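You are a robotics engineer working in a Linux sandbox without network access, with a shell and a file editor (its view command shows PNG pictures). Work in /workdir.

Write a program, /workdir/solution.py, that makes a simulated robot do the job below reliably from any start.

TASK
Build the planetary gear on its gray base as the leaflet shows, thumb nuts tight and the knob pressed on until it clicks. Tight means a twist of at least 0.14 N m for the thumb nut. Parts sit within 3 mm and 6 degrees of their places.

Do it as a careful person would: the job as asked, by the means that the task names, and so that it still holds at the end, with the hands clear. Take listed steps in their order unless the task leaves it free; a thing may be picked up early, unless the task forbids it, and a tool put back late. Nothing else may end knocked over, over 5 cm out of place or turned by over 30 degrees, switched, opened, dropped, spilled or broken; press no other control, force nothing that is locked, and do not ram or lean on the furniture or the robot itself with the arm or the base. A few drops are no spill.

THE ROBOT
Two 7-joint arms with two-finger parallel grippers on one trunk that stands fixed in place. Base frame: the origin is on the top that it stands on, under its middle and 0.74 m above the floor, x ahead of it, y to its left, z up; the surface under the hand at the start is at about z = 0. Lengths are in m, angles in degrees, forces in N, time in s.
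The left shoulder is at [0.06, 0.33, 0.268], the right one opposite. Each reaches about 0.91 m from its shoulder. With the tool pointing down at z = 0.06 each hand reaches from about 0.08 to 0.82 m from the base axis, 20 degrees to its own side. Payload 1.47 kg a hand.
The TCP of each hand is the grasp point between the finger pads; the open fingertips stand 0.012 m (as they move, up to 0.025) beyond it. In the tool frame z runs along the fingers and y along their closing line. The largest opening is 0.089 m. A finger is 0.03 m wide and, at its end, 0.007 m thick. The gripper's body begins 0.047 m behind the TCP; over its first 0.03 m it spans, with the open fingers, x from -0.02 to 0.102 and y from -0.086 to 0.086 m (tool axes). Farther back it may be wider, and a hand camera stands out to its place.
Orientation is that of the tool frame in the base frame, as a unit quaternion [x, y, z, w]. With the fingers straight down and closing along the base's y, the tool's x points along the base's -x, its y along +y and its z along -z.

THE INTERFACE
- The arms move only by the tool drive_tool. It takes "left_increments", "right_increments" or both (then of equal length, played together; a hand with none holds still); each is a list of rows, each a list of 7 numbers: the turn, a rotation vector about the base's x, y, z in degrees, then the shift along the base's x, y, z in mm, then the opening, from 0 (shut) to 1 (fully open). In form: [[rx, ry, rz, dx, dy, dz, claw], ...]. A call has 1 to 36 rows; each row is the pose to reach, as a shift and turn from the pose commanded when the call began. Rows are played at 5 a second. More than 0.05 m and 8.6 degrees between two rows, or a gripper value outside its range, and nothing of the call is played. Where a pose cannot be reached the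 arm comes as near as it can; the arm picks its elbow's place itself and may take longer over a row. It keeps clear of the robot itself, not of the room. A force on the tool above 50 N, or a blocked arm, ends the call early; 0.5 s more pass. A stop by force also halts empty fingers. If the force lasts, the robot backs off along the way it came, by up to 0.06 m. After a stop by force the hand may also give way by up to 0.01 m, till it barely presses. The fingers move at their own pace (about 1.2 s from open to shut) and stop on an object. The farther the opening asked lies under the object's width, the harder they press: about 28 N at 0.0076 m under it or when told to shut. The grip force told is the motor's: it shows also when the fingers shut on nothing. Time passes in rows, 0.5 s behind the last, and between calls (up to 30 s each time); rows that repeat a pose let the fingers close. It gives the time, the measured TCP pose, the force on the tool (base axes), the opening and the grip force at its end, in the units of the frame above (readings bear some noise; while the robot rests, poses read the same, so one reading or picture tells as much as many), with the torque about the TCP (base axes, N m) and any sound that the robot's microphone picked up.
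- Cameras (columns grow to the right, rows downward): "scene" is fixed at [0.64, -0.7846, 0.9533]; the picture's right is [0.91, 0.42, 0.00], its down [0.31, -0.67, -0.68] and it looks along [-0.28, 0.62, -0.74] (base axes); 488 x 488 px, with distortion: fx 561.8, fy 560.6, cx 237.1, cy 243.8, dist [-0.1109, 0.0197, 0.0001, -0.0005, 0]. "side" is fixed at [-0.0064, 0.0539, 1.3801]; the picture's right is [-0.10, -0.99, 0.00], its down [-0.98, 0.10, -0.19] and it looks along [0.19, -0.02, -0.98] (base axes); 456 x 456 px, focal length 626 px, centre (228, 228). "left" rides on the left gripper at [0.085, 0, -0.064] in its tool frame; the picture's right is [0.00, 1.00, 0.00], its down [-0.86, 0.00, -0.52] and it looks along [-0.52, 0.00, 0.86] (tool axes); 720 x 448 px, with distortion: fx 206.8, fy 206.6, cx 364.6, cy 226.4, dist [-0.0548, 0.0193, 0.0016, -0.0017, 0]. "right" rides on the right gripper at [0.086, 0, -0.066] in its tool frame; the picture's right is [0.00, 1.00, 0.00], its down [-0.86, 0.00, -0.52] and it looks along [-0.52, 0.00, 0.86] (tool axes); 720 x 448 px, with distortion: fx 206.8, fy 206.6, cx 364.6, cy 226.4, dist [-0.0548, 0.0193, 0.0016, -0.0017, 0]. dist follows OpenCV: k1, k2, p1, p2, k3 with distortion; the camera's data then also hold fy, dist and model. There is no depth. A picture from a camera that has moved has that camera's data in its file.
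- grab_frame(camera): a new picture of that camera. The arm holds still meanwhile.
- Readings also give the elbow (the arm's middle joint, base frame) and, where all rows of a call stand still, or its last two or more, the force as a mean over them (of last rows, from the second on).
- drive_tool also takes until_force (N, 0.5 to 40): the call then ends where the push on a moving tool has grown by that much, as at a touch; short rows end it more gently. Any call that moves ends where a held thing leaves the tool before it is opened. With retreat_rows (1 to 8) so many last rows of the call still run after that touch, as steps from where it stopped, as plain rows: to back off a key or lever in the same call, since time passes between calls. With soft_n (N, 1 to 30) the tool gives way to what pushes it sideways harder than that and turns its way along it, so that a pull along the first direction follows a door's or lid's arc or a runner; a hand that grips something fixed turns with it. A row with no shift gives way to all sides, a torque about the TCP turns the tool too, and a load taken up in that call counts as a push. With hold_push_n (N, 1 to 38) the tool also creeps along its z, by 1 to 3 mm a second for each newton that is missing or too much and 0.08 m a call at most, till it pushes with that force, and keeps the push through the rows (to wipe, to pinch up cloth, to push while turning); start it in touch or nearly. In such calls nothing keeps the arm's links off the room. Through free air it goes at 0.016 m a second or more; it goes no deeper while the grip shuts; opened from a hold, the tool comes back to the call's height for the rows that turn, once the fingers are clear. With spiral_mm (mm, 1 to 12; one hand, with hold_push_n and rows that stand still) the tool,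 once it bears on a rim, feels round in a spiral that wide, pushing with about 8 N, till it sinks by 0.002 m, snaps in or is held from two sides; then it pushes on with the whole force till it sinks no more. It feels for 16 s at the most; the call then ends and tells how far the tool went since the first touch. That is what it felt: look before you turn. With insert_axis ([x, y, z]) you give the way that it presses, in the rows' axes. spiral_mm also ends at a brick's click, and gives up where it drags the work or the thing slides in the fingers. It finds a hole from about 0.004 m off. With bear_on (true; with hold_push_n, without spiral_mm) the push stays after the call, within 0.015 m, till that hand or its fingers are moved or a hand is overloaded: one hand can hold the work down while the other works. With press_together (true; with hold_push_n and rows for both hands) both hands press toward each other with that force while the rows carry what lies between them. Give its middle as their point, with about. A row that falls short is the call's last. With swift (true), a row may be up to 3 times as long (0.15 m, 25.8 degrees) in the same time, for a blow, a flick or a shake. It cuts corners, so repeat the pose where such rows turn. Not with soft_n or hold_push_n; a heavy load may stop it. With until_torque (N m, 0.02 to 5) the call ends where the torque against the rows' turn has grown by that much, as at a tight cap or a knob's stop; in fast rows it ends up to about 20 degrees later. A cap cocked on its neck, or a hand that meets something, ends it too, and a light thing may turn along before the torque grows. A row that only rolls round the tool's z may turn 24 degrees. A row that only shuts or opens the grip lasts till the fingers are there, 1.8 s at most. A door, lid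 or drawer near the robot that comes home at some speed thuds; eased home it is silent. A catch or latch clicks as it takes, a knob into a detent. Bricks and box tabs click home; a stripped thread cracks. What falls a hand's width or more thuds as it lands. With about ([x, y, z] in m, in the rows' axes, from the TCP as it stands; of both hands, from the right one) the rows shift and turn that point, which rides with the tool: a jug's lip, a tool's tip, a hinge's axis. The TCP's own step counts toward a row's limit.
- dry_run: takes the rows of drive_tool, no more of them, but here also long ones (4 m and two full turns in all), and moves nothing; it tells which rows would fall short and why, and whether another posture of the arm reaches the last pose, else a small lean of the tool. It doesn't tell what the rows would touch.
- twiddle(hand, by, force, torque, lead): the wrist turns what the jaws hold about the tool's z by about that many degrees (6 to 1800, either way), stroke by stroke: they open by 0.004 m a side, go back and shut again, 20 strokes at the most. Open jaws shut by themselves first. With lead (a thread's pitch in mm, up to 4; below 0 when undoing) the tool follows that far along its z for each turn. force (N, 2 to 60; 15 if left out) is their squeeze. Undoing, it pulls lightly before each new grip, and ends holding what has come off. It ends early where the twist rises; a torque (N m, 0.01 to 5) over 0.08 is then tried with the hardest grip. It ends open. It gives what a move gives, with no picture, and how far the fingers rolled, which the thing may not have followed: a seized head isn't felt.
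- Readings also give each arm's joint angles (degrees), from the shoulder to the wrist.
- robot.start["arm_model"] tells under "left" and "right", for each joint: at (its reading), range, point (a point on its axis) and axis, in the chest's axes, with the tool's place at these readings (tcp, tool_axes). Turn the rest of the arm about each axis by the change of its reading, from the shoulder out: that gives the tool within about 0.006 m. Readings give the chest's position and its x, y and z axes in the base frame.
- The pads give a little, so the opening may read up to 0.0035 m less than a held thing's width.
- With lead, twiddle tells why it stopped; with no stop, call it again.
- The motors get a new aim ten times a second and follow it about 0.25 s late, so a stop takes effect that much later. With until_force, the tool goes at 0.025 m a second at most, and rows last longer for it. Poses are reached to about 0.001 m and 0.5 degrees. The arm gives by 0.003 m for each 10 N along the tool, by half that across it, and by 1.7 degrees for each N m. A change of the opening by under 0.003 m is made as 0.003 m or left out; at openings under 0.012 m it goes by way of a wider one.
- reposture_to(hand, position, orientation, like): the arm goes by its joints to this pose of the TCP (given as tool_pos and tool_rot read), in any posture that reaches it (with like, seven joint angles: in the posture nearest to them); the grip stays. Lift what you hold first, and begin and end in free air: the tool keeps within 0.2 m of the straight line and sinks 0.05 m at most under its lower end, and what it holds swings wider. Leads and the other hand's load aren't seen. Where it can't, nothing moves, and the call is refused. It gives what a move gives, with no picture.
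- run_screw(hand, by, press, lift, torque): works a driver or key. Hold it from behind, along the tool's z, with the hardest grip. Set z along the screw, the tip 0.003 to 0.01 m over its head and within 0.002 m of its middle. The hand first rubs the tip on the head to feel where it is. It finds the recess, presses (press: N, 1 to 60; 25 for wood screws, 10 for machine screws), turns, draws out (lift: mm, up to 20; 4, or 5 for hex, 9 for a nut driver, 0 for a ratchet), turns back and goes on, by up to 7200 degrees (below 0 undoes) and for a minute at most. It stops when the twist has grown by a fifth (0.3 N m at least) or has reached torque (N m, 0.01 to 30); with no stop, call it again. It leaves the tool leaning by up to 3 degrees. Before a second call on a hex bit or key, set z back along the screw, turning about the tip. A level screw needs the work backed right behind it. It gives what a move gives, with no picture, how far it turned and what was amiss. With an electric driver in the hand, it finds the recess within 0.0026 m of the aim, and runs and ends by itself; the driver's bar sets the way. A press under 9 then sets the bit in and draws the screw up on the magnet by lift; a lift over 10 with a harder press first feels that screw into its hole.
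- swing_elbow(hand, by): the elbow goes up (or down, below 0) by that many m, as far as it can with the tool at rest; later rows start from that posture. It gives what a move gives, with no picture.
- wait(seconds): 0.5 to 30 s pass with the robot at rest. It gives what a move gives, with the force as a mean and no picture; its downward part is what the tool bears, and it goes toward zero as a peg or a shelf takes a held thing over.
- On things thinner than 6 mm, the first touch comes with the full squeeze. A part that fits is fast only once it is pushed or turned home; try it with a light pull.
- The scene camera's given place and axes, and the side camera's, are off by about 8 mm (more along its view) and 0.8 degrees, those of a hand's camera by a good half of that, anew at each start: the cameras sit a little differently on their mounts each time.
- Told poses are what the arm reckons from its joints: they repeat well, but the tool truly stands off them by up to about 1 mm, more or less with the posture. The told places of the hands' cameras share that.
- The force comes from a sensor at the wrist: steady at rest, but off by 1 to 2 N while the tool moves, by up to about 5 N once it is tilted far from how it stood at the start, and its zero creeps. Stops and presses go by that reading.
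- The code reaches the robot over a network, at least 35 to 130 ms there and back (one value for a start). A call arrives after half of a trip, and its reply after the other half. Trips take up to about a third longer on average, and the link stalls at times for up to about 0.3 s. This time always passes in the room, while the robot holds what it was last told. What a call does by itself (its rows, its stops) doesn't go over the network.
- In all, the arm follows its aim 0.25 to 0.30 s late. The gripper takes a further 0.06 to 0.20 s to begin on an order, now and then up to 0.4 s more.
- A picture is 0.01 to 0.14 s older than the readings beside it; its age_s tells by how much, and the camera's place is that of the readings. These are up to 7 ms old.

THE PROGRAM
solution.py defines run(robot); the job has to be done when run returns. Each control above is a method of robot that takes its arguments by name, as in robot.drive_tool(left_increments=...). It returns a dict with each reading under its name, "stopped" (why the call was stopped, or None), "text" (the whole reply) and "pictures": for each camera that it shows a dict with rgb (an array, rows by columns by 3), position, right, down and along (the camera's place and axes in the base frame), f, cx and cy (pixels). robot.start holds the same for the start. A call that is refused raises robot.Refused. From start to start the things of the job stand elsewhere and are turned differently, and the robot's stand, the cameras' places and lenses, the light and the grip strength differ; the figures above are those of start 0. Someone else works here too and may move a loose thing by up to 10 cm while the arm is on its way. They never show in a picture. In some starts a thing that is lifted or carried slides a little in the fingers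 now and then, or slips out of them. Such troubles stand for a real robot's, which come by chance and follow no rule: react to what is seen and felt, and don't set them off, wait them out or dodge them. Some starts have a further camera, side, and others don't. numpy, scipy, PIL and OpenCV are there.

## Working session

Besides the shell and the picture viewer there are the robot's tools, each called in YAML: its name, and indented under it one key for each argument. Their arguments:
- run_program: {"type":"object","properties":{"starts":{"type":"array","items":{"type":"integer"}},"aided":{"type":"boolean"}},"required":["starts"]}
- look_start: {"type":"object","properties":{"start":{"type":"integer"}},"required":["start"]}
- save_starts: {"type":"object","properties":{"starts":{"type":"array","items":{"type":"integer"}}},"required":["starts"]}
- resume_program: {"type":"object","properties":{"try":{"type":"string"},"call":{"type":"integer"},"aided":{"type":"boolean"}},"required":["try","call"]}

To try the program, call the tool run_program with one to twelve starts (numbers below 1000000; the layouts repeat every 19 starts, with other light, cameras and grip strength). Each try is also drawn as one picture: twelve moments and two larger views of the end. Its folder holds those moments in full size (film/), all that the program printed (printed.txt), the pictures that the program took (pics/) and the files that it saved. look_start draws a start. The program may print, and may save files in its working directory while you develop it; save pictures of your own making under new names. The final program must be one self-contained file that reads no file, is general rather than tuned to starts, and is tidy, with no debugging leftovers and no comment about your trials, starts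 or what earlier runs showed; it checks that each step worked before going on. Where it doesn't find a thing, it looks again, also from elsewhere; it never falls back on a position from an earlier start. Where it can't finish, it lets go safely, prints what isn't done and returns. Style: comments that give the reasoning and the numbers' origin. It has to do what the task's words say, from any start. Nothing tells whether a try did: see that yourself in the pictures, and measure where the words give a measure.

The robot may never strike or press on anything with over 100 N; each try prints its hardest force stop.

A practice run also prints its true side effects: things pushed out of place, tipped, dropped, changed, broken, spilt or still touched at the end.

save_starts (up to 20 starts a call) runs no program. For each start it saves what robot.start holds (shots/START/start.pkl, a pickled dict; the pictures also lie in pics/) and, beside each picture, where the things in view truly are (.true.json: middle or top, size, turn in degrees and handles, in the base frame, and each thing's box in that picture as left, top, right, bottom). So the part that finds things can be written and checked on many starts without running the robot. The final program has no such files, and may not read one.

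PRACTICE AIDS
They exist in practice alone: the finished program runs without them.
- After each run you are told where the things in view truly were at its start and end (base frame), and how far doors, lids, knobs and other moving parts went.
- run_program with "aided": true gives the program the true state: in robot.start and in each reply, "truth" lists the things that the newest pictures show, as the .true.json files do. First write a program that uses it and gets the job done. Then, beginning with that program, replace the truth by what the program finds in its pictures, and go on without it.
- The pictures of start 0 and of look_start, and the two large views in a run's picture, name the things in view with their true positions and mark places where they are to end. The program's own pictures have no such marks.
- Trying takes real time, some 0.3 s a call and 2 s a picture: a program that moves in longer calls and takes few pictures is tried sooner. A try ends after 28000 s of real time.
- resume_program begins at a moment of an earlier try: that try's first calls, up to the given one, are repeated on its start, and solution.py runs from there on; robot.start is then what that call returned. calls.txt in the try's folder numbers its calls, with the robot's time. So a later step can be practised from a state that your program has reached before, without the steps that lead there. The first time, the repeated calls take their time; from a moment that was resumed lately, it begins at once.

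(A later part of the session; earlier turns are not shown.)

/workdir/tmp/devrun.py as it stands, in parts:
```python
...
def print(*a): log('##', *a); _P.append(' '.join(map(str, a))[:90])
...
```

```bash
cd /workdir; cat src/b_arm.py src/h_job.py
```

```text
# ---------------------------------------------------------------------------------------------
# The arms
# ---------------------------------------------------------------------------------------------

FULL_GAP = 89 * MM
TIP = 25 * MM           # the fingertips stand this far beyond the TCP at openings under 40 mm
CAMERA_OUT = 85 * MM    # from the tool's axis
TRAVEL_Z = 0.14         # TCP height of an empty hand: its tips clear the finished gear by 29 mm


def tool(yaw, lean=0.0):
    """Fingers down. At yaw 0 the camera is on the -x side; a lean above 0 raises the camera."""
    return Rotation.from_euler("ZY", [yaw, 180 + lean], degrees=True)


def hand_balls(gap):
    """The hand as balls (x, y, z, radius) in the tool frame, sized from the robot's description."""
    balls = [(85, 0, -66, 22), (50, 0, -85, 20), (0, 0, -87, 40), (-50, 0, -135, 35),
             (0, 0, -165, 50), (0, 0, -235, 55)]
    for s in (-1, 1):
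        y = gap / MM / 2
        balls += [(x, s * (y + 3.5), 21.5, 3.5) for x in (-12, -6, 0, 6, 12)]                   # the pad's end
        balls += [(x, s * (y + 3.5), z, 3.5) for x in (-12, 12) for z in (14, 6, -2, -10)]      # its sides
        balls += [(x, s * (y + 10.5), 13.5, 3.5) for x in (-5, 5)]                              # its backing
        balls += [(0, s * (y + 16), -18, 12), (0, s * 52, -45, 15), (0, s * 45, -87, 40)]
    return np.array(balls) * MM


class Arm:
    """One arm with its hand and camera."""

    def __init__(self, robot, side):
        self.robot, self.side, self.reply = robot, side, robot.start
        self.sign = 1 if side == "left" else -1
        model = robot.start["arm_model"][side]
        self.shoulder = np.array(robot.start["chest position"]) + model["point"][1]
        self.shoulder[:2] = (np.array(robot.start["chest position"]) + model["point"][0])[:2]
        self.limits = np.array(model["range"])
        self.aim, self.aim_rot, self.aim_gap = self.pos, self.rot, FULL_GAP
        self.mount = np.zeros(6)    # the correction of its camera's told place
        self.base = None        # the base as this arm reckons it
        self.wall = math.inf    # y of the wall on the left
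        self.parked = False
        self.held = None        # the part in its fingers, in the tool frame

    def read(self, name):
        return np.array(self.reply[f"{self.side}_{name}"], float)

    @property
    def pos(self):
        return self.read("tool_pos")

    @property
    def rot(self):
        return Rotation.from_quat(self.read("tool_rot"))

    @property
    def gap(self):
        return float(self.read("finger_gap"))

    @property
    def yaw(self):
        return bearing_of(self.aim_rot.apply([0, 1, 0])) - 90

    @property
    def load(self):
        """The held part in the robot's frame."""
        return self.held.out_of(self.pos, self.rot)

    def bearing(self, xy):
        return bearing_of(np.asarray(xy)[:2] - self.shoulder[:2])

    def distance(self, xy):
        return float(np.linalg.norm(np.asarray(xy)[:2] - self.shoulder[:2]))

    def within_reach(self, pos, least=0.215):
        """The nearest place, on the same line from the shoulder, where the hand can point down."""
        b = self.bearing(pos)
        for distance in np.arange(np.clip(self.distance(pos), least, 0.68), 0.69, 0.01):
            pos = at(self.shoulder[:2] + polar(distance, b), pos[2])
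            if self.posture(pos, tool(b + 180)) is not None:
                break
        return pos

    def posture(self, pos, rot):
        """Joint angles with the elbow straight above the arm's line, or None if there are none.

        Left to itself the arm lets its elbow drift outward, toward the wall; in this posture it
        takes the least room. The link sizes are those of the arm's model.
        """
        upper, upper_bend = math.hypot(0.293, 0.0525), math.atan2(0.0525, 0.293)
        fore, fore_bend = math.hypot(0.3425, 0.0775), math.atan2(0.0775, 0.3425)
        flange = pos - rot.apply([0, 0, 0.247]) - self.shoulder
        wrist = flange - at(polar(0.076, bearing_of(flange)), 0.0)
        for _ in range(30):     # the wrist's 76 mm offset turns with the forearm, hence the loop
            span = np.linalg.norm(wrist)
            if not 0.1 < span < upper + fore - 0.008:
                return None
            slant = math.acos(wrist[2] / span)
            j2 = slant - math.acos((upper ** 2 + span ** 2 - fore ** 2) / (2 * upper * span)) - upper_bend
            pitch = slant + math.acos((fore ** 2 + span ** 2 - upper ** 2) / (2 * fore * span)) + fore_bend
            j1 = math.atan2(wrist[1], wrist[0])
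            j5, j6, j7 = (Rotation.from_euler("ZY", [j1, pitch]).inv() * rot).as_euler("ZYZ")
            miss = flange + rot.apply(at(polar(0.076, -math.degrees(j7)), 0.0)) - wrist
            if np.linalg.norm(miss) < MM:
                joints = np.degrees([j1, j2, 0, pitch - j2, j5, j6, j7])
                joints[::2] *= -self.sign
                joints[6] = wrap(joints[6] - 180)
                free = (joints > self.limits[:, 0] + 2) & (joints < self.limits[:, 1] - 2)
                # Near the shoulder the elbow leans back, and its housing stands 0.11 m to the side.
                elbow = self.shoulder[1] + upper * math.sin(j2 + upper_bend) * math.sin(j1)
                bulge = 0.11 * math.cos(j1) + 0.055 * abs(math.sin(j1))
                return joints if free.all() and elbow + bulge < self.wall else None
            wrist = wrist + 0.6 * miss
        return None

    def finish(self, reply, guarded=False):
        """Takes a reply. After a stop the next rows count from where the hand stands."""
        self.reply, self.parked, stop = reply, False, reply["stopped"]
        if stop:
            self.aim, self.aim_rot = self.pos, self.rot
        if self.held and (self.gap < 4 * MM or "left the tool" in str(stop)):     # the thinnest part is 8 mm wide
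            self.held = None
            raise Lost("it slipped out of the fingers", self.pos)
        if stop and not guarded:
            raise Setback(stop)
        return stop

    def drive(self, pos=None, rot=None, gap=None, step=0.03, rest=1, **options):
        """A straight move in rows of the given step. Gives the reason of a stop, or None."""
        pos = self.aim if pos is None else np.asarray(pos, float)
        rot = self.aim_rot if rot is None else rot
        self.aim_gap = self.aim_gap if gap is None else min(gap, FULL_GAP)
        shift, turn = pos - self.aim, (rot * self.aim_rot.inv()).as_rotvec(degrees=True)
        n = min(36 - rest, math.ceil(max(np.linalg.norm(shift) / step, np.linalg.norm(turn) / 8, 1)))
        rows = [[*map(float, turn * k / n), *map(float, shift * k / n / MM), self.aim_gap / FULL_GAP]
                for k in [*range(1, n + 1)] + [n] * rest]
        reply = self.robot.drive_tool(**{f"{self.side}_increments": rows}, **options)
        self.aim, self.aim_rot = pos, rot
        return self.finish(reply, guarded=bool(options))

    def reaches(self, pos):
        """Whether the hand could go straight to a place; the arm may be in its own way."""
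        reply = self.robot.dry_run(**{f"{self.side}_increments": [[0, 0, 0, *map(float, (pos - self.aim) / MM), 0.5]]})
        return f"{self.side} hand would fall short" not in reply

    def steer(self, pos, rot, **options):
        """Like drive, but adds what the arm fell short of its last aim: friction holds it back alike on a like way."""
        return self.drive(pos + self.aim - self.pos, self.aim_rot * self.rot.inv() * rot, **options)

    def feel(self, width):
        """Feels in a spiral of this width (mm) for a hole, and pushes the part in. Gives whether it found one."""
        found = self.drive(rest=4, hold_push_n=8, spiral_mm=width, insert_axis=[0, 0, -1])
        self.aim, self.aim_rot = self.pos, self.rot
        return bool(found)

    def rise(self, z, step=0.03):
        if self.aim[2] < z:
            self.drive(at(self.aim, z), step=step, rest=0)

    def travel(self, pos, rot):
        """A move by the joints through free air. Gives whether the hand got there."""
        joints = self.posture(pos, rot)
        if joints is None:
            return False
        try:
            reply = self.robot.reposture_to(hand=self.side, position=[*map(float, pos)],
                                            orientation=[*map(float, rot.as_quat())], like=[*map(float, joints)])
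        except self.robot.Refused:
            return False
        self.aim, self.aim_rot = np.asarray(pos, float), rot
        self.finish(reply)
        return np.linalg.norm(self.pos - pos) < 5 * MM

    def view(self):
        """A new picture of this hand's camera."""
        view = View(self.robot.grab_frame(camera=self.side)["pictures"][self.side], self.mount)
        if self.base is not None:
            view.spare_fingers(self.pos, self.rot, self.gap)
        return view



# ---------------------------------------------------------------------------------------------
# Taking parts and setting them down
# ---------------------------------------------------------------------------------------------

Handling = namedtuple("Handling", "tip width entry release seat")
# In mm: how high the fingertips hold a part and how wide it is there; then the heights of its
# underside where it first meets the gear, where the fingers let go, and where it belongs.
# Parts are held as deep as the gear leaves room for, so that a slide doesn't lose them at once.
HANDLING = {shape: Handling(*np.array(sizes) * MM) for shape, sizes in {
    BEARING: (5.5, 22, 18, 13.3, 11.5), PIN: (17, 8, 18, 6, 6), BUSHING: (6, 12, 52, 18, 18),
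    PLANET: (13.5, 20, 52, 22, 22), SUN: (32, 8, 24, 12, 12), RING: (7, 17, 34, 27.5, 18),
    SPACER: (3, 14, 57, 35, 18), CARRIER: (8, 26, 76, 44, 44), NUT: (14, 21, 56.3, 56.3, 50),
    KNOB: (13, 29.3, 76, 66, 64)}.items()}
CARRY_Z = 0.16      # TCP height with a part: even the sun, slid to the fingertips, then clears the studs
PAD_ENDS = np.array([[-15 * MM, 0, TIP], [15 * MM, 0, TIP]])
AMPLE = 8 * MM      # more room than this for the hand is no better

# A hand at a part: the part, the tool's pose, the part's width there, the drawbacks, counted as room lost,
# the arm and the fingers' opening.
Way = namedtuple("Way", "part pos rot width cost arm gap", defaults=[None, 0.0])
DETOUR = 9 * MM     # the cost of a hold from which the part has to be set down and taken anew


def upright_holds(thing):
    """The ways to hold a part that stands, or is tipped by up to 40 degrees."""
    shape, how = thing.shape, HANDLING[thing.shape]
    if shape is RING:   # by its wall, at a gap: the inner pad then rests evenly on two teeth
        places = [(polar(57.5 * MM, a), a + quarter) for a in np.arange(42) * shape.period for quarter in (-90, 90)]
    else:   # the hand comes straight down, so the pads have to pass a tipped part on both sides
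        up = thing.rot.inv().apply(Z)
        places = [((0, 0), bearing_of(up) + a) for a in range(0, 360, 15)
                  if abs(np.hypot(*up[:2]) * math.sin(math.radians(a))) * (shape.height - how.tip) < 3 * MM]
    # In a tight spot it is held higher up, or near an end of the pads.
    holds = [(0, along, z) for along in (0, -10, 10) for z in {how.tip, max(how.tip, shape.height - 8 * MM)}]
    # Beside a column or the mast the hand has to lean. Only the pads' lower corner then gets down beside the
    # part, so it holds within a few mm of that corner, and the flat bearing close above the table.
    for lean in (15, -15, 30, -30, 45, -40):
        inset, low = 5 - abs(lean) / 14, 2 * MM if shape is BEARING else how.tip
        holds.append((lean, (inset - 15) * np.sign(lean), low + inset * MM * abs(math.sin(math.radians(lean)))))
    for lean, along, z in holds:
        cost = 0.0 if z == how.tip and not along else DETOUR + abs(lean) / 15 * MM
        for xy, yaw in places:
            rot = tool(yaw, lean)
            pos = at(xy, z) - rot.apply([along * MM, 0, TIP])
            yield Way(thing, thing.pos + thing.rot.apply(pos), thing.rot * rot, how.width, cost)


def fallen_holds(thing):
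    """The ways to hold a part that lies on its side or its head.

    The hand can lean from -40 to 55 degrees over the table, so one grip can turn a part by a
    quarter. It is held at 4/5 of its length, which keeps the pads off the table when it is stood up.
    """
    shape, heading, across = thing.shape, bearing_of(thing.axis), 2 * thing.shape.radius
    # Each as: the hand's yaw and lean, the place along the pads (mm) and along the part, width, cost.
    if thing.axis[2] < -0.75:
        holds = [(yaw, lean, 0, 0.8, across, cost)
                 for yaw in range(0, 360, 15) for lean, cost in ((-30, 0), (0, DETOUR))]
    else:
        holds = [(heading, 55, -15, 0.8, across, 0), (heading, 45, -15, 0.8, across, MM)]
        # Where there's no room for that, it is fetched out as it lies: by its sides, or end to end.
        holds += [(heading + half, lean, along, share, across, DETOUR + (abs(along) / 10 + abs(share - 0.5)) * MM)
                  for half in (0, 180) for lean, along in ((0, 0), (0, -10), (0, 10), (25, -11), (-25, 11))
                  for share in (0.2, 0.5, 0.8)]
        if abs(thing.axis[2]) < 0.35:
            length = shape.height + across * abs(thing.axis[2])
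            holds += [(heading + quarter, 0, along, 0.5, length, DETOUR + 2 * MM)
                      for quarter in (-90, 90) for along in (0, -10, 10)]
    for yaw, lean, along, share, width, cost in holds:
        point, rot = thing.pos + thing.axis * share * shape.height, tool(yaw, lean)
        for deep, risk in ((12 * MM, 0), (4 * MM, 2 * MM)):     # how far the pads reach below its axis
            z = max(thing.bottom + 1.2 * MM, point[2] - deep, 1.2 * MM) - rot.apply(PAD_ENDS)[:, 2].min()
            yield Way(thing, at(point - rot.apply([along * MM, 0, TIP]), z), rot, width, cost + risk)


def tool_for(held, pos, rot):
    """The pose of the tool that puts a held part at this pose."""
    turned = rot * held.rot.inv()
    return pos - turned.apply(held.pos), turned


def leans_alike(one, other):
    """Whether two ways use the same hand at the same lean."""
    return one.arm is other.arm and abs(one.rot.apply(X)[2] - other.rot.apply(X)[2]) < 0.1


def akin(one, other, angle=17):
    """Whether two ways are so much alike that what hinders one hinders the other."""
    return (leans_alike(one, other) and np.linalg.norm((one.pos - other.pos)[:2]) < 25 * MM
            and (one.rot * other.rot.inv()).magnitude() < math.radians(angle))


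class Porter(Cell):
    """Takes loose parts, carries them and sets them down."""

    def __init__(self, robot):
        super().__init__(robot)
        self.tried = []     # the ways used in the present step; after a setback others are favoured

    def room(self, way, but):
        """The hand's distance from all but one part. While the fingers close, 2 mm are as good as ample."""
        opened, closed = (self.clearance(way.pos, way.rot, gap, but) for gap in (way.gap, way.width))
        return min(opened, max(closed, 4 * closed))

    def best(self, ways, but=None):
        """The way that leaves the hand most room for its cost, or None. Among equals the wrist stays mid-range."""
        def cost(way):
            off = wrap(bearing_of(way.rot.apply(Y)) - 90 - way.arm.bearing(way.pos) - 180)
            return way.cost + abs(off) * 0.015 * MM

        chosen, most = None, -math.inf
        for price, way in sorted(((cost(way), way) for way in ways), key=lambda entry: entry[0]):
            if AMPLE - price <= most:
                break
            # An overlap counts fourfold, but isn't ruled out: the hand goes down by feel.
            room = self.room(way, but)
            merit = min(AMPLE, room, 4 * room) - price - 5 * MM * sum(akin(way, other) for other in self.tried)
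            if merit > most and room > -4 * MM and all(way.arm.posture(at(way.pos, z), spin(a) * way.rot) is not None
                                                       for z, a in ((way.pos[2], -5), (CARRY_Z, 5))):
                chosen, most = way, merit
        return chosen

    def ways_to_take(self, thing):
        """All ways to take a part. The left hand, on the base's side, is preferred, and 7 mm to spare at each pad."""
        ends = [thing]
        if thing.shape in EITHER_WAY and thing.axis[2] < 0.3:
            top = thing.pos + thing.axis * thing.shape.height
            ends.append(Thing(thing.shape, top, thing.rot * tool(0), thing.among))
        # The robot keeps its fingers 4 mm off its columns. Opened wider, they come down on both sides of that zone.
        spares = (20, 7) if self.column_near(thing.middle) else (7, 3)
        return [way._replace(arm=arm, gap=min(way.width + 2 * spare * MM, FULL_GAP),
                             cost=way.cost + 4 * MM * (second + (arm is self.right)))
                for end in ends for way in (upright_holds if end.axis[2] > 0.75 else fallen_holds)(end)
                for arm in self.arms for second, spare in enumerate(spares)]

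    def approach(self, thing):
        """Brings a hand over a loose part. Gives the way to take it."""
        ways = self.ways_to_take(thing)
        for _ in range(30):
            way = self.best(ways, thing)
            if way is None:
                break
            if self.go(way.arm, at(way.pos, TRAVEL_Z), way.rot):
                way.arm.drive(gap=way.gap, rest=0)
                if way.arm.reaches(way.pos):
                    return way
            # The robot is in its own way. Another turn of the hand seldom helps; another lean or hand does.
            ways = [other._replace(cost=other.cost + 5 * MM * leans_alike(other, way))
                    for other in ways if not akin(other, way, 6)]
            self.tried.append(way)
        self.things.remove(thing)
        self.missed.append(thing)
        raise Setback("no hand can get at it")

    def is_hemmed_in(self, thing, room):
        """Whether a part has fallen onto the table or the base where the fingers have less than this room."""
        if thing.stands or thing.hole is not None or thing.bottom > BASE_TOP + 4 * MM:
            return False
        way = self.best(self.ways_to_take(thing), thing)
        return way is None or self.room(way, thing) < room

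    def ways_out(self, thing):
        """Shifts that bring a part away from its neighbours, the best first, each with a hand's pose on top of it."""
        def room(move):
            own = thing.moved(move).posts()
            # Beside tall things, the leaflets and the wall among them, the hand needs some 30 mm more.
            apart = np.linalg.norm(own[:, None, :2] - posts[:, :2], axis=2) - posts[:, 2] - 0.03 * (posts[:, 3] > 0.09)
            edge = np.minimum(np.maximum(*self.short_of_leaflets(own)), self.base[1] + 0.5 - own[:, 1]) - 0.03
            return (np.minimum(apart.min(1), edge) - own[:, 2]).min()

        arm, others = self.looker(thing.pos), [one for one in self.things + self.built(self.left) if one is not thing]
        posts = np.concatenate([self.fixed] + [other.posts() for other in others])
        posts, own = posts[posts[:, 3] > thing.bottom + 3 * MM], thing.posts()
        tops = own[own[:, 3] > own[:, 3].max() - MM]
        heading, shares = bearing_of(thing.axis), np.linspace(0, 1, 5)
        ways = [Way(thing, at(top, top[3]) - rot.apply([along * MM, 0, TIP]), rot, 0.0, 0.0, arm) for top in tops
                for rot in (tool(heading + a) for a in range(0, 360, 30)) for along in (0, -10, 10)]
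        moves = [at(polar(length * MM, heading + a), 0.0) for length in (15, 30, 45) for a in range(0, 360, 15)]
        for move in sorted((move for move in moves if room(move) > room(0.0)), key=room, reverse=True):
            if all(thing.moved(share * move + Z * MM).sunk(others) < 0.02 for share in shares[1:]):
                way = self.best([way for way in ways if all(
                    self.clearance(way.pos + share * move, way.rot, 0.0, thing) > 0 for share in shares)], thing)
                if way:
                    yield move, way

    def draw_out(self, thing):
        """Draws a part out of a tight spot, if there is a way, with the shut fingers pressed lightly on top of it."""
        for move, way in self.ways_out(thing):
            arm = way.arm
            if self.go(arm, at(way.pos, TRAVEL_Z), way.rot):
                self.tried.append(way)
                arm.drive(gap=0.0)
                arm.steer(way.pos - Z * 4 * MM, way.rot, step=0.003, until_force=2)
                if arm.pos[2] < way.pos[2] + 4 * MM:
                    # The pads' rubber holds it better than what it lies on. The base stays put up to 4 N sideways.
                    arm.drive(arm.aim + move, step=0.002, hold_push_n=3)
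                    arm.aim, self.base_in_doubt = arm.pos, True
                arm.rise(TRAVEL_Z, step=0.01)
                self.things.remove(thing)
                raise Lost("it had to be drawn out of a tight spot", thing.middle + move)

    def known(self, shape, near=None):
        """The loose part of a kind that is surest, or the one at a place."""
        things = [thing for thing in self.things if thing.shape is shape]
        if near is not None:
            things = [thing for thing in things if np.linalg.norm((thing.pos - near)[:2]) < 12 * MM]
        return max(things, key=lambda thing: thing.rank, default=None)

    def look_closely(self, way):
        """Lowers the fingertips to 15 mm above a part and looks at it. Gives it, or None if it isn't there."""
        arm, part = way.arm, way.part
        above = part.posts()[:, 3].max() + 15 * MM - (way.pos + way.rot.apply(PAD_ENDS))[:, 2].min()
        if arm.drive(way.pos + Z * above, way.rot, way.gap, step=0.005, rest=2, until_force=5):
            raise Setback("the hand met something on its way down")
        view = arm.view()
        if part.shape is PIN and abs(part.axis[2]) < 0.7:   # one picture tells that it lies there, but not just where
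            view.discount(part.among)
            return part if part.moved().gleam([view], 3).merit > 0 else None
        sign = part if part.hole is None else part.among[0]     # a pin shows faintly, its rack plainly
        seen = sign.moved().fit([view], ON_A_LEVEL)
        if seen.merit < FAINT * LEAST_MERIT[sign.shape] or np.linalg.norm(seen.middle - sign.middle) > 4 * MM:
            return None
        return part.within(sign.pos, sign.rot).out_of(seen.pos, seen.rot)

    def take(self, thing):
        """Closes a hand on a loose part. Gives the arm that holds it."""
        shape, way = thing.shape, self.approach(thing)
        arm = way.arm
        self.tried.append(way)
        if thing.stands or thing.hole is not None:
            # Things may have been moved meanwhile, so the part and its neighbours are looked for anew.
            self.note(arm.view(), KINDS)
            thing = self.known(shape, thing.pos)
            way = thing and self.best([other for other in self.ways_to_take(thing) if akin(other, way)], thing)
            if not way:
                raise Setback("things no longer stand where they were seen")
        held, seen = way.part.within(way.pos, way.rot), self.look_closely(way)
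        if seen is None and thing.hole is not None:
            raise Setback("the rack is no longer where it was seen")
        self.things.remove(thing)
        if seen is None:
            self.refuted.append(thing.middle)
            raise Lost("it is no longer where it was seen", thing.middle)
        pos, rot = tool_for(held, seen.pos, seen.rot)
        arm.steer(pos, rot, step=0.005 if thing.stands else 0.002, until_force=4)
        if np.linalg.norm(arm.pos - pos) > 3.5 * MM:
            raise Lost("the fingers didn't get down beside it", thing.middle)
        arm.drive(gap=0.0)
        if thing.hole is not None:
            self.racked.remove(thing.hole)
        if abs(arm.gap - HANDLING[shape].width) > 2.5 * MM if thing.stands else arm.gap < 4 * MM:
            raise Lost("the fingers didn't close on it", thing.middle)
        # The pads have centred it between them; along them it is where it stood.
        arm.held = seen.within(arm.pos, arm.rot)
        arm.held.pos[1] = held.pos[1]
        return arm

    def back_off(self, arm):
        """Draws a hand away from a column; fingers that have closed within 4 mm of one aren't moved along it."""
        column = self.column_near(arm.pos)
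        if column:
            arm.drive(arm.aim + at(polar(10 * MM, column.bearing(arm.pos)), 2 * MM), step=0.003, until_force=9)

    def lift(self, arm):
        """Lifts the held part, by feel at first: it may stand in a hole or between others. None weighs over 3 N."""
        self.back_off(arm)
        if arm.drive(at(arm.aim, min(arm.aim[2] + 20 * MM, CARRY_Z)), step=0.003, rest=0, until_force=9):
            self.let_go(arm)
            self.base_in_doubt = True
            raise Lost("it is held fast", arm.pos)
        arm.rise(CARRY_Z, step=0.02)

    def inspect(self, arm):
        """Looks whether the held part has slid up or down in the fingers, and where it now is. Gives the picture."""
        view, thing = arm.view(), arm.load
        thing.among = self.built(arm)[1:]
        x, y, z = arm.rot.as_matrix().T
        if thing.shape is RING:     # held at its rim, it also turns in the fingers
            freedoms = [shift(x, 2 * MM), shift(y, 0.5 * MM), shift(Z, 2 * MM), turn(Z, 3), turn(x, 1), turn(y, 3)]
        else:
            freedoms = [shift(x, 0.2 * MM), shift(y, 0.2 * MM), shift(Z, 2 * MM), turn(Z, 0.5)]
        depth = thing.shape.height - HANDLING[thing.shape].tip
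        same = thing.moved().fit([view], freedoms, WIDE if thing.shape is RING else (2, 1.5, 1.2))
        slid = max((thing.moved(-Z * s).fit([view], freedoms) for s in np.arange(-8 * MM, depth, 3 * MM)),
                   key=lambda other: other.merit)
        # Little of a part shows between the black pads, so a slide is believed only where it is plain.
        if slid.merit > max(same.merit + 0.15, 0.33) and abs(slid.pos[2] - thing.pos[2]) > 3 * MM:
            arm.held = slid.within(arm.pos, arm.rot)
        elif thing.shape is RING:
            arm.held = same.within(arm.pos, arm.rot)
        return view

    def bring(self, arm, pos, rots):
        """Carries the held part to above a place, in the turn that leaves most room. Gives that turn, or None."""
        shape, gap = arm.held.shape, arm.gap + 7 * MM
        way = self.best([Way(Thing(shape, pos, rot), *tool_for(arm.held, pos, rot), gap, 0.0, arm, gap)
                         for rot in rots])
        if way is None or not self.go(arm, at(way.pos, CARRY_Z), way.rot):
            return None
        self.tried.append(way)
        return way.part.rot

    def lower(self, arm, pos, rot, **options):
        """Steers the held part to a pose. Gives the reason of a stop, or None."""
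        return arm.steer(*tool_for(arm.held, pos, rot), **options)

    def let_go(self, arm):
        """Opens the fingers a little and draws them up, clear of the part."""
        arm.held = None
        arm.drive(gap=max(arm.gap + 7 * MM, arm.aim_gap))
        self.back_off(arm)
        arm.rise(arm.aim[2] + 45 * MM, step=0.01)

    def is_handy(self, thing):
        """Whether the left hand could take a part at no cost."""
        return self.best([way for way in self.ways_to_take(thing) if way.cost == 0]) is not None

    def set_down(self, arm):
        """Puts the held part on free table, handy for the left hand: upright, else on its side. Gives it."""
        def beyond_hand(rest):
            """By how much the lean that this rest takes lies outside the hand's range, -40 to 55 degrees."""
            return max(abs(lean - math.copysign(rest, lean) - 7.5) - 47.5 - slack, 0)

        held, shape = arm.held, arm.held.shape
        lean = math.degrees(math.atan2(held.axis[0], -held.axis[2]))
        # A squat part that is let go at up to 25 degrees from a rest finds it by itself; a slender one falls over.
        slack = 0 if shape in (PIN, SUN) else 25
        tilt = min(RESTS[shape], key=lambda rest: (beyond_hand(rest), rest))
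        upright, lean = tilt == 0, float(np.clip(lean - math.copysign(tilt, lean), -40, 55))
        if abs(held.axis[1]) > 0.5:     # held end to end, it can't be stood up
            upright, lean = False, 0.0
        rots = [tool(yaw, lean) * held.rot for yaw in range(0, 360, 30)]
        z = max(shape.depth(rots[0]), MM - tool(0, lean).apply(PAD_ENDS - held.pos)[:, 2].min())
        posts = np.concatenate([thing.posts() for thing in self.things + self.built(arm)])
        # The other kit begins 0.45 m to the right of the base.
        places = [np.array([x, y]) for x in np.arange(0.2, 0.5, 0.02)
                  for y in np.arange(max(-0.14, self.base[1] - 0.34), self.base[1] + 0.3, 0.02)]
        room = [(np.linalg.norm(posts[:, :2] - xy, axis=1) - posts[:, 2]).min() for xy in places]
        for k in np.argsort(room)[::-1]:
            pos = at(places[k], z)
            if room[k] < shape.radius + 10 * MM:
                break
            if not 0.3 < self.left.distance(pos) < 0.58:
                continue
            if upright:
                handy = rots if self.is_handy(Thing(shape, at(pos, 0.0), spin(0))) else []
            else:
                handy = [rot for rot in rots if self.is_handy(Thing(shape, pos, rot))]
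            rot = self.bring(arm, pos, handy)
            if rot is not None:
                self.lower(arm, pos + Z * 30 * MM, rot, step=0.02)
                self.lower(arm, pos - Z * 12 * MM, rot, step=0.002, until_force=2)
                thing = arm.load
                self.let_go(arm)
                return thing
        raise Stuck("there is no free place to set a part down")
```

```bash
cd /workdir; cat > solution.py <<'E'
def run(robot):
    for k, v in robot.start.items():
        if k.startswith(('hardest', 'stops', 'stopped', 't')) and k not in ('truth', 'text'):
            print(k, '=', str(v)[:600])
    print(robot.start['text'][:300])
E
python3 - <<'E'
import pickle,glob
f=sorted(glob.glob('/workdir/shots/*/start.pkl'))[0]
print(f)
E
grep -h -o "STOP .*" runs/05[0-9]_*/log.txt | sed 's/[0-9.]\+/N/g' | cut -c1-60 | sort | uniq -c | sort -rn | head; cat src/i_build.py
```

```text
/workdir/shots/0/start.pkl
    518 STOP the force on the tool changed by as much as was as 
     54 STOP it sank and bears again, or is held from two sides [('t
     21 STOP the twist at the wrist rose to the torque asked fo [('f
     12 STOP the held thing left the tool; the commanded pose i 
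      3 STOP the force on the tool changed by as much as was as [('h
      1 STOP the held thing left the tool; the commanded pose i [('h
      1 STOP the force on the tool passed its limit at N N (th 


# ---------------------------------------------------------------------------------------------
# Building
# ---------------------------------------------------------------------------------------------

# The leaflet's steps in their order, each as a part and its place on the base.
LEAFLET = [(shape, xy) for shape, places in (
    (BEARING, MIDDLE), (PIN, PIN_HOLES), (BUSHING, PIN_HOLES), (PLANET, PIN_HOLES), (SUN, MIDDLE), (RING, MIDDLE),
    (SPACER, STUDS), (CARRIER, MIDDLE), (NUT, STUDS), (KNOB, MIDDLE)) for xy in places]


def is_fit_to_set_in(held):
    """The long parts leave a leaning hand room above the gear; the others have to be held just as planned."""
    if held.shape in (PIN, SUN):
        return held.axis[2] < -0.5
    planned = np.array([0, 0, TIP + HANDLING[held.shape].tip])
    return held.axis[2] < -0.99 and (np.abs(held.pos - planned)[::2] < 4 * MM).all()


class Builder(Porter):
    """Builds the parts in, one after the other."""

    home = False    # whether the present part was felt to go in: a nut till it was tight, the knob till it clicked
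    lost_at = None  # where the present part was last missed

    def phase(self, shape):
        """The turn on the base at which a part's teeth or holes fit, or None for a round part."""
        planets = [thing.yaw for thing in self.seated if thing.shape is PLANET]
        # The planets have 15 teeth, the sun 12 and the ring 42.
        mean = np.angle(np.exp(15j * np.radians(planets)).sum(), deg=True) / 15
        return {PLANET: mean, SUN: -mean * 15 / 12, RING: mean * 15 / 42, CARRIER: 0.0}.get(shape)

    def seat(self, arm, shape, xy):
        """A part in its place, where this arm reckons that to be."""
        thing = Thing(shape, at(xy, HANDLING[shape].seat), spin(self.phase(shape) or 0))
        thing = thing.out_of(arm.base.pos, arm.base.rot)
        thing.among = self.built(arm)
        return thing

    def is_in(self, arm):
        """Whether the held part is down in its place. Where it doesn't seem so, it may have slid in the fingers."""
        how = HANDLING[arm.held.shape]
        low = how.release + np.clip((how.entry - how.release) / 3, 1.2 * MM, 3.5 * MM)
        if arm.load.pos[2] > low:
            self.inspect(arm)
        return arm.load.pos[2] < low

    def probe(self, arm, pos, rot, caught, **push):
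        """Lowers the held part toward a pose till it bears; if it has caught, it is lifted first. Gives if it is in."""
        if caught:
            z = arm.load.pos[2]
            arm.rise(arm.aim[2] + 3 * MM, step=0.003)
            self.lower(arm, at(pos, z + 2 * MM), rot)
        self.lower(arm, pos, rot, **push)
        return self.is_in(arm)

    def peck_in(self, arm, place, rot):
        """Tries the held part lightly at one spot after another. Gives whether it went in.

        The spots spread as in a sunflower till the part sinks into the hole's chamfer, about 1 mm wide
        and deep; then they gather where it sank deepest.
        """
        how, touches = HANDLING[arm.held.shape], np.zeros((0, 3))
        for k in range(30):
            middle, radius = place, 0.6 * MM * math.sqrt(k)
            depths = np.percentile(touches[:, 2], 75) - touches[:, 2] if k else np.zeros(1)
            if depths.max() > 0.7 * MM:
                middle, radius = np.average(touches, 0, np.exp(depths / (0.3 * MM))), 0.3 * MM
            spot = at(middle[:2] + polar(radius, k * 137.5), how.release)
            if self.probe(arm, spot, rot, k > 0, step=0.0005, until_force=2):
                return True
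            if arm.load.pos[2] < how.entry - 4.5 * MM:     # well into the hole, it is only rubbing
                return self.feel_in(arm, arm.load.pos, rot)
            touches = np.r_[touches, [arm.load.pos]]
        return False

    def feel_in(self, arm, place, rot):
        """Lowers the held part onto its place, feeling for it where it catches. Gives whether it went in."""
        shape, how = arm.held.shape, HANDLING[arm.held.shape]
        x, y = (unit(at(arm.rot.apply(axis), 0.0)) for axis in (X, Y))
        # The spiral finds a single hole. The ring and the carrier have to be right in their turn as well,
        # so they are lifted and tried a little aside instead.
        # An offset is given as steps along the pads, across them and in the turn; a step is about the part's play.
        if shape in (RING, CARRIER):
            offsets = [(0, 0, 0), (0, 0, 0), (1, 0, 0), (-1, 0, 0), (0, 0, 1), (0, 0, -1), (0, 1, 0), (0, -1, 0),
                       (2, 0, 0), (-2, 0, 0), (0, 0, 2), (0, 0, -2)]
        else:
            offsets = [(0, 0, 0), (0, 0, 1), (0, 0, -1)]
        keyed = self.phase(shape) is not None
        beyond = 6 * MM if shape is NUT else MM if how.release == how.seat else 0
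        for k, (along, across, twist) in enumerate(offsets):
            aside = place + (along * x + across * y) * (0.6 if shape is CARRIER else 1.1) * MM
            turned = spin(keyed * twist * math.degrees(0.6 * MM / shape.radius)) * rot
            if self.probe(arm, at(aside, how.release - beyond), turned, k > 0,
                          step=0.002, until_force=4 if shape is NUT else 8):
                return True
            if shape not in (RING, CARRIER):
                z = arm.load.pos[2]
                self.base_in_doubt |= not arm.feel(2 + k)
                if arm.load.pos[2] < z - 3 * MM:
                    place = arm.load.pos
                if self.is_in(arm):
                    return True
        return False

    def set_in(self, arm, seat):
        """Carries the held part to its place and into it. Gives whether it went in; if not, it is lifted again."""
        shape, how = seat.shape, HANDLING[seat.shape]
        step = 15 if self.phase(shape) is None else shape.period
        rot = self.bring(arm, at(seat.pos, how.release), [seat.rot * spin(a) for a in np.arange(0, 359, step)])
        if rot is None:
            return False
        self.lower(arm, at(seat.pos, how.entry + 30 * MM), rot, step=0.02)
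        if not self.base_stands(arm, self.inspect(arm)):
            self.base_in_doubt = True
            raise Setback("the base seems to have moved")
        if shape not in (RING, CARRIER) or is_fit_to_set_in(arm.held):
            self.lower(arm, at(seat.pos, how.entry + 3 * MM), rot, step=0.005, until_force=4)
            # The spiral's push would tip the flat bearing, and a part that a leaning hand holds by the pads' corners.
            delicate = shape is BEARING or arm.held.axis[2] > -0.95
            if (self.peck_in if delicate else self.feel_in)(arm, seat.pos, rot):
                return True
        self.lift(arm)
        return False

    def tighten(self, arm):
        """Runs a nut down its stud till the wrist feels it tight. Gives whether it did.

        The thread's pitch is 1 mm, so it takes about 6 turns. 0.14 N m are asked for; the pads slip
        at little more than 0.2 N m, and the last calls ask less in case the grip is weak.
        """
        how, torques = HANDLING[NUT], [0.22, 0.22, 0.22, 0.19, 0.17, 0.16]
        way = min(arm.load.pos[2], how.entry) - how.seat
        arm.held, self.base_in_doubt = None, True
        while torques:
            # The hand follows the thread even where the pads slip, so it is given one spare turn at a time.
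            reply = self.robot.twiddle(hand=arm.side, by=float(np.clip(way / MM * 360 + 180, 360, 1800)), lead=1,
                                       torque=torques[0] if way > 0 else torques.pop(0), force=15)
            stop = arm.finish(reply, guarded=True)
            arm.aim, arm.aim_rot, arm.aim_gap = arm.pos, arm.rot, arm.gap
            if "torque asked" in str(stop):
                return True
            way -= max(reply["fingers rolled"], 180) / 360 * MM
            arm.drive(at(arm.aim, how.seat + max(way, 0) + how.tip + TIP), tool(arm.yaw))
        return False

    def press(self, arm):
        """Presses the knob on, which takes about 18 N. Gives whether it clicked."""
        for force in (22, 30, 38):
            arm.drive(arm.aim - Z * 10 * MM, step=0.002, until_force=force)
            if "snap" in str(arm.reply.get("heard")):
                return True
        return False

    def tamp(self, arm, seat, aside=(0.0, 0.0)):
        """Presses with the shut fingers on a part that may lie askew in its seat. Gives whether it is down there.

        The bearing stands 4.5 mm proud of its pocket, so fingers that sink by more than 3.3 mm have found it empty.
        """
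        down = seat.pos + at(aside, seat.shape.height + TIP)
        arm.drive(down + Z * (seat.shape.height + 2 * MM), gap=0.0, step=0.005, until_force=4)
        arm.steer(down - Z * 6 * MM, arm.aim_rot, step=0.001, until_force=4)
        if arm.pos[2] > down[2] + 1.5 * MM:
            arm.feel(2)
            self.base_in_doubt = True
        is_down = -3.3 * MM < arm.pos[2] - down[2] < 1.5 * MM
        arm.rise(arm.aim[2] + 45 * MM, step=0.01)   # still shut: fingers that open while they bear can jam
        return is_down

    def level_ring(self, arm, seat, ring):
        """Presses down the high side of a ring that is part way on; it leaves no room for a finger inside it."""
        side, self.home = bearing_of(-ring.axis), False
        aside = polar(58 * MM, side)    # the middle of its wall
        if any(self.go(arm, at(seat.pos[:2] + aside, TRAVEL_Z), tool(side + quarter)) for quarter in (-90, 90)):
            self.tamp(arm, seat, aside)

    def on_the_way(self, seat):
        """A part in its place, and at each height above it where it may have caught."""
        how = HANDLING[seat.shape]
        return [seat.moved(Z * z) for z in np.arange(0, how.entry - how.seat + 3 * MM, 3 * MM)]

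    def check(self, seat, view):
        """The part just let go, if a picture shows it in its place; else None."""
        freedoms = [shift(Z, 2 * MM), turn(Z, 3), shift(X, 0.1 * MM), shift(Y, 0.1 * MM)]
        rots = spins(PLANET) if seat.shape is PLANET else [seat.rot]
        fits = [Thing(seat.shape, thing.pos, rot, seat.among).fit([view], freedoms)
                for thing in self.on_the_way(seat) for rot in rots]
        best = max(fits, key=lambda thing: thing.merit + 0.05 * self.sits(thing, seat))
        least = {RING: LEAST_MERIT[RING], PIN: 0.25}.get(seat.shape, 0.2)     # their empty seats look most like them
        return best if self.sits(best, seat) and best.merit > least else None

    def read_planets(self, arm, view):
        """Measures how the planets are turned, as the sun may have turned them on its way in."""
        built = self.built(arm)
        for planet, where in zip(self.seated, built[-len(self.seated):]):
            if planet.shape is PLANET:
                others = [thing for thing in built if thing is not where]
                seen = max((Thing(PLANET, where.pos, rot, others).fit([view], ON_A_LEVEL) for rot in spins(PLANET)),
                           key=lambda thing: thing.merit)
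                if seen.merit > LEAST_MERIT[PLANET]:
                    planet.rot = spin(seen.yaw - arm.base.yaw)

    @staticmethod
    def sits(thing, seat):
        """Pictures tell a small part's height to 3 mm only, but one that catches stands at least 6 mm too high.

        The ring can catch on one side alone; being large, it is also told better.
        """
        off, (height, tilt) = thing.middle - seat.middle, (2 * MM, 2.5) if seat.shape is RING else (3.5 * MM, 5)
        return np.linalg.norm(off[:2]) < 2.5 * MM and abs(off[2]) < height and thing.tilt < tilt

    def recover(self, shape, xy, places):
        """Seeks a missing part near each place in turn. Gives it if it sits in its seat, else enters it as loose.

        Only a plain sighting cuts the round short; doubtful ones get a closer look after it, the best first.
        """
        places, doubtful = list(places), []
        while places or doubtful:
            first = bool(places)
            place = places.pop(0) if first else doubtful.pop().middle[:2]
            arm, views = self.look_round(place)
            if len(views) < 2:
                continue
            seat = self.seat(arm, shape, xy)
            guesses = self.on_the_way(seat)
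            if shape is PIN and self.known(RACK):   # it may have slid back into its hole
                guesses += self.pins(self.known(RACK), {0, 1, 2} - set(self.racked))
            nearby = [guess for guess in guesses if np.linalg.norm(guess.pos[:2] - place) < 0.14]
            thing = self.search(shape, place, arm, views, nearby)
            # It takes more to believe that it is elsewhere after it was felt to go in.
            least = max(0.75 * LEAST_MERIT[shape], 0.3) + 0.08 * self.home
            if thing and thing.merit > least + 0.12 * bool(first and (places or doubtful)):
                off = thing.middle - seat.middle
                if shape is BEARING and np.linalg.norm(off) < 6 * MM:
                    if self.go(arm, at(seat.pos, TRAVEL_Z), arm.aim_rot) and self.tamp(arm, seat):
                        return seat.within(arm.base.pos, arm.base.rot)
                elif self.sits(thing, seat) and (self.home or shape not in (NUT, KNOB)):
                    return thing.within(arm.base.pos, arm.base.rot)
                elif shape is RING and np.linalg.norm(off[:2]) < 5 * MM and thing.bottom < 30 * MM:
                    self.level_ring(arm, seat, thing)
                    raise Lost("it lay askew", seat.pos)
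                thing = next((pin for pin in guesses if pin.hole is not None and alike(pin, thing)), thing)
                self.racked += [thing.hole] * (thing.hole is not None)
                self.things.append(thing)
                return None
            if self.home:   # it shows too faintly to tell, but nowhere else either
                return seat.within(arm.base.pos, arm.base.rot)
            if first and thing and thing.merit > least - 0.06:
                doubtful = sorted([thing, *doubtful], key=lambda thing: thing.merit)
        return None

    def attempt(self, shape, xy, tries):
        """One attempt at a step. Gives the part, in the base's frame, if it is then built in."""
        self.home = False
        if not self.known(shape):
            self.survey(0.03 * (tries % 3 - 1))
        if not self.known(shape):
            last_seen = [thing.pos[:2] for thing in self.missed[::-1] if thing.shape is shape]
            spots = sorted([self.base, *np.array(self.spots())], key=lambda spot: np.linalg.norm(spot - self.lost_at))
            return self.recover(shape, xy, last_seen + spots)
        thing = self.known(shape)
        # The more attempts have failed, the more room is asked for; but the last ones go for it where it lies.
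        if tries < 10 and self.is_hemmed_in(thing, tries * 0.5 * MM):
            self.draw_out(thing)
        # The ring and the carrier need all the accuracy that a hold taken from the bare table has.
        exact = thing.stands or shape not in (RING, CARRIER)
        arm = self.take(thing)
        seat = self.seat(arm, shape, xy)
        # A nut or the knob that is already on its shaft may cling to it, and is only driven home.
        if shape not in (NUT, KNOB) or np.linalg.norm((arm.load.pos - seat.pos)[:2]) > 3 * MM:
            self.lift(arm)
            if not (exact and is_fit_to_set_in(arm.held) and self.set_in(arm, seat)):
                thing = self.set_down(arm)
                if thing.axis[2] < 0.99:
                    return self.recover(shape, xy, [thing.middle[:2]])
                self.things.append(Thing(shape, at(thing.pos, 0.0), spin(thing.yaw)))
                return None
        seat.rot, hold = spin(arm.load.yaw), arm.aim
        self.home = self.tighten(arm) if shape is NUT else self.press(arm) if shape is KNOB else True
        self.let_go(arm)
        if shape is BEARING:    # a picture hardly shows if it lies askew in its pocket
            self.home = self.tamp(arm, seat)
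        view = arm.view()
        thing = self.check(seat, view)
        if not (thing and self.home):
            raise Lost("it doesn't seem to sit in its place", seat.pos)
        if shape is SUN:
            self.read_planets(arm, view)
        if shape is PLANET and self.seated[-1].shape is PLANET:
            # The sun goes in only if all planets are turned alike; feeling for the pin may have turned this one.
            off = wrap(self.seat(arm, shape, xy).yaw - thing.yaw, PLANET.period)
            if abs(off) > 3:
                arm.drive(hold + Z * MM, step=0.005, until_force=5)
                arm.drive(gap=0.0)
                arm.drive(rot=spin(off) * arm.aim_rot)
                self.let_go(arm)
                thing = self.check(seat, arm.view()) or thing
        return thing.within(arm.base.pos, arm.base.rot)

    def clear_hands(self):
        """Sets down what a hand still holds, and raises both."""
        for arm in self.arms:
            if arm.held:
                self.lift(arm)
                self.things.append(self.set_down(arm))
            elif arm.aim[2] < TRAVEL_Z - MM:
                self.let_go(arm)
                arm.rise(TRAVEL_Z)

    def build_in(self, shape, xy):
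        """One step of the leaflet, with as many attempts as it takes, up to sixteen."""
        trouble, self.home, self.tried, self.refuted, self.lost_at = None, False, [], [], self.base
        for tries in range(16):
            try:
                if trouble:
                    self.clear_hands()
                if self.base_in_doubt:
                    self.follow_base()
                if isinstance(trouble, Lost):
                    self.lost_at = trouble.place
                    thing = self.recover(shape, xy, [self.lost_at])
                else:
                    thing = self.attempt(shape, xy, tries)
                trouble = None
                if thing:
                    self.seated.append(Thing(shape, at(xy, HANDLING[shape].seat), spin(thing.yaw)))
                    return
            except (Setback, self.robot.Refused) as why:
                print(f"The {shape.name}: {why}.")
                trouble = why
        raise Stuck(f"the {shape.name} could not be built in")

    def prepare(self):
        """Finds the base, calibrates both cameras on it and looks where the parts are."""
        guess = self.find_base()
        for arm in self.arms:
            if not self.calibrate(arm, guess):
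                raise Stuck(f"the {arm.side} camera could not be calibrated")
            self.base, guess = self.left.base.pos[:2], (*arm.base.pos[:2], arm.base.yaw)
        self.survey()


def run(robot):
    builder = Builder(robot)
    try:
        builder.prepare()
        for shape, xy in LEAFLET:
            builder.build_in(shape, xy)
        print("The planetary gear is built.")
    except Exception as why:    # whatever went wrong, the hands have to let go safely
        print(f"Stopped: {why}. Not done:", ", ".join(shape.name for shape, _ in LEAFLET[len(builder.seated):]))
    try:
        builder.clear_hands()
        for arm in builder.arms:
            builder.park(arm)
    except (Stuck, Setback, robot.Refused) as why:
        print(f"The hands could not be parked: {why}.")
```

resume_program:
  try: "058_start135"
  call: 970

```text
start 135: the program ran to its end; ended at 2007 s after 0 calls; force stops 0; side effects: none; picture: runs/060_start135/film.png
truly, at the start (base frame, m): ball bearing middle [0.45, 0.216, 0.006], turned -40.0 degrees; planet pin middle [0.387, 0.129, 0.029], turned -90.0 degrees; flanged bushing middle [0.471, 0.404, 0.01], turned 0.0 degrees; planet gear middle [0.362, -0.067, 0.01], turned 18.0 degrees; tall spacer middle [0.536, -0.066, 0.013], turned 81.0 degrees; planet pin middle [0.387, 0.089, 0.029], turned -90.0 degrees; flanged bushing middle [0.195, 0.035, 0.01], turned -80.0 degrees; planet gear middle [0.485, 0.003, 0.01], turned -11.0 degrees; tall spacer middle [0.452, 0.458, 0.013], turned 2.0 degrees; planet pin middle [0.387, 0.049, 0.029], turned -90.0 degrees; flanged bushing middle [0.317, 0.122, 0.01], turned -2.0 degrees; planet gear middle [0.131, 0.262, 0.01], turned -162.0 degrees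; tall spacer middle [0.231, 0.069, 0.013], turned 155.0 degrees; sun gear middle [0.246, 0.151, 0.032], turned 35.0 degrees; ring gear middle [0.169, 0.506, 0.009], turned -135.0 degrees; carrier plate middle [0.343, 0.541, 0.009], turned -105.0 degrees
truly, at the end (base frame, m): 
stopped = None
t = 2007.2
t: 2007.2
left_tool_pos: [0.2698, 0.6216, 0.3797]
left_tool_rot: [-0.251, 0.968, -0.002, 0.0]
left_ft_force: [-0.4, 0.2, 0.5]
left_ft_torque: [-0.01, -0.06, 0.02]
left_finger_gap: 0.036
left_finger_force: 0.0
left_joint angles: [-52.7, -21.9, -1.3, 113.6, -0.3, 88.5, 155.3]
left_elbow: [0.0221, 0.28
```

```bash
cd /workdir; cp tmp/solution_final_v10.py solution.py
```

```text
(no output)
```

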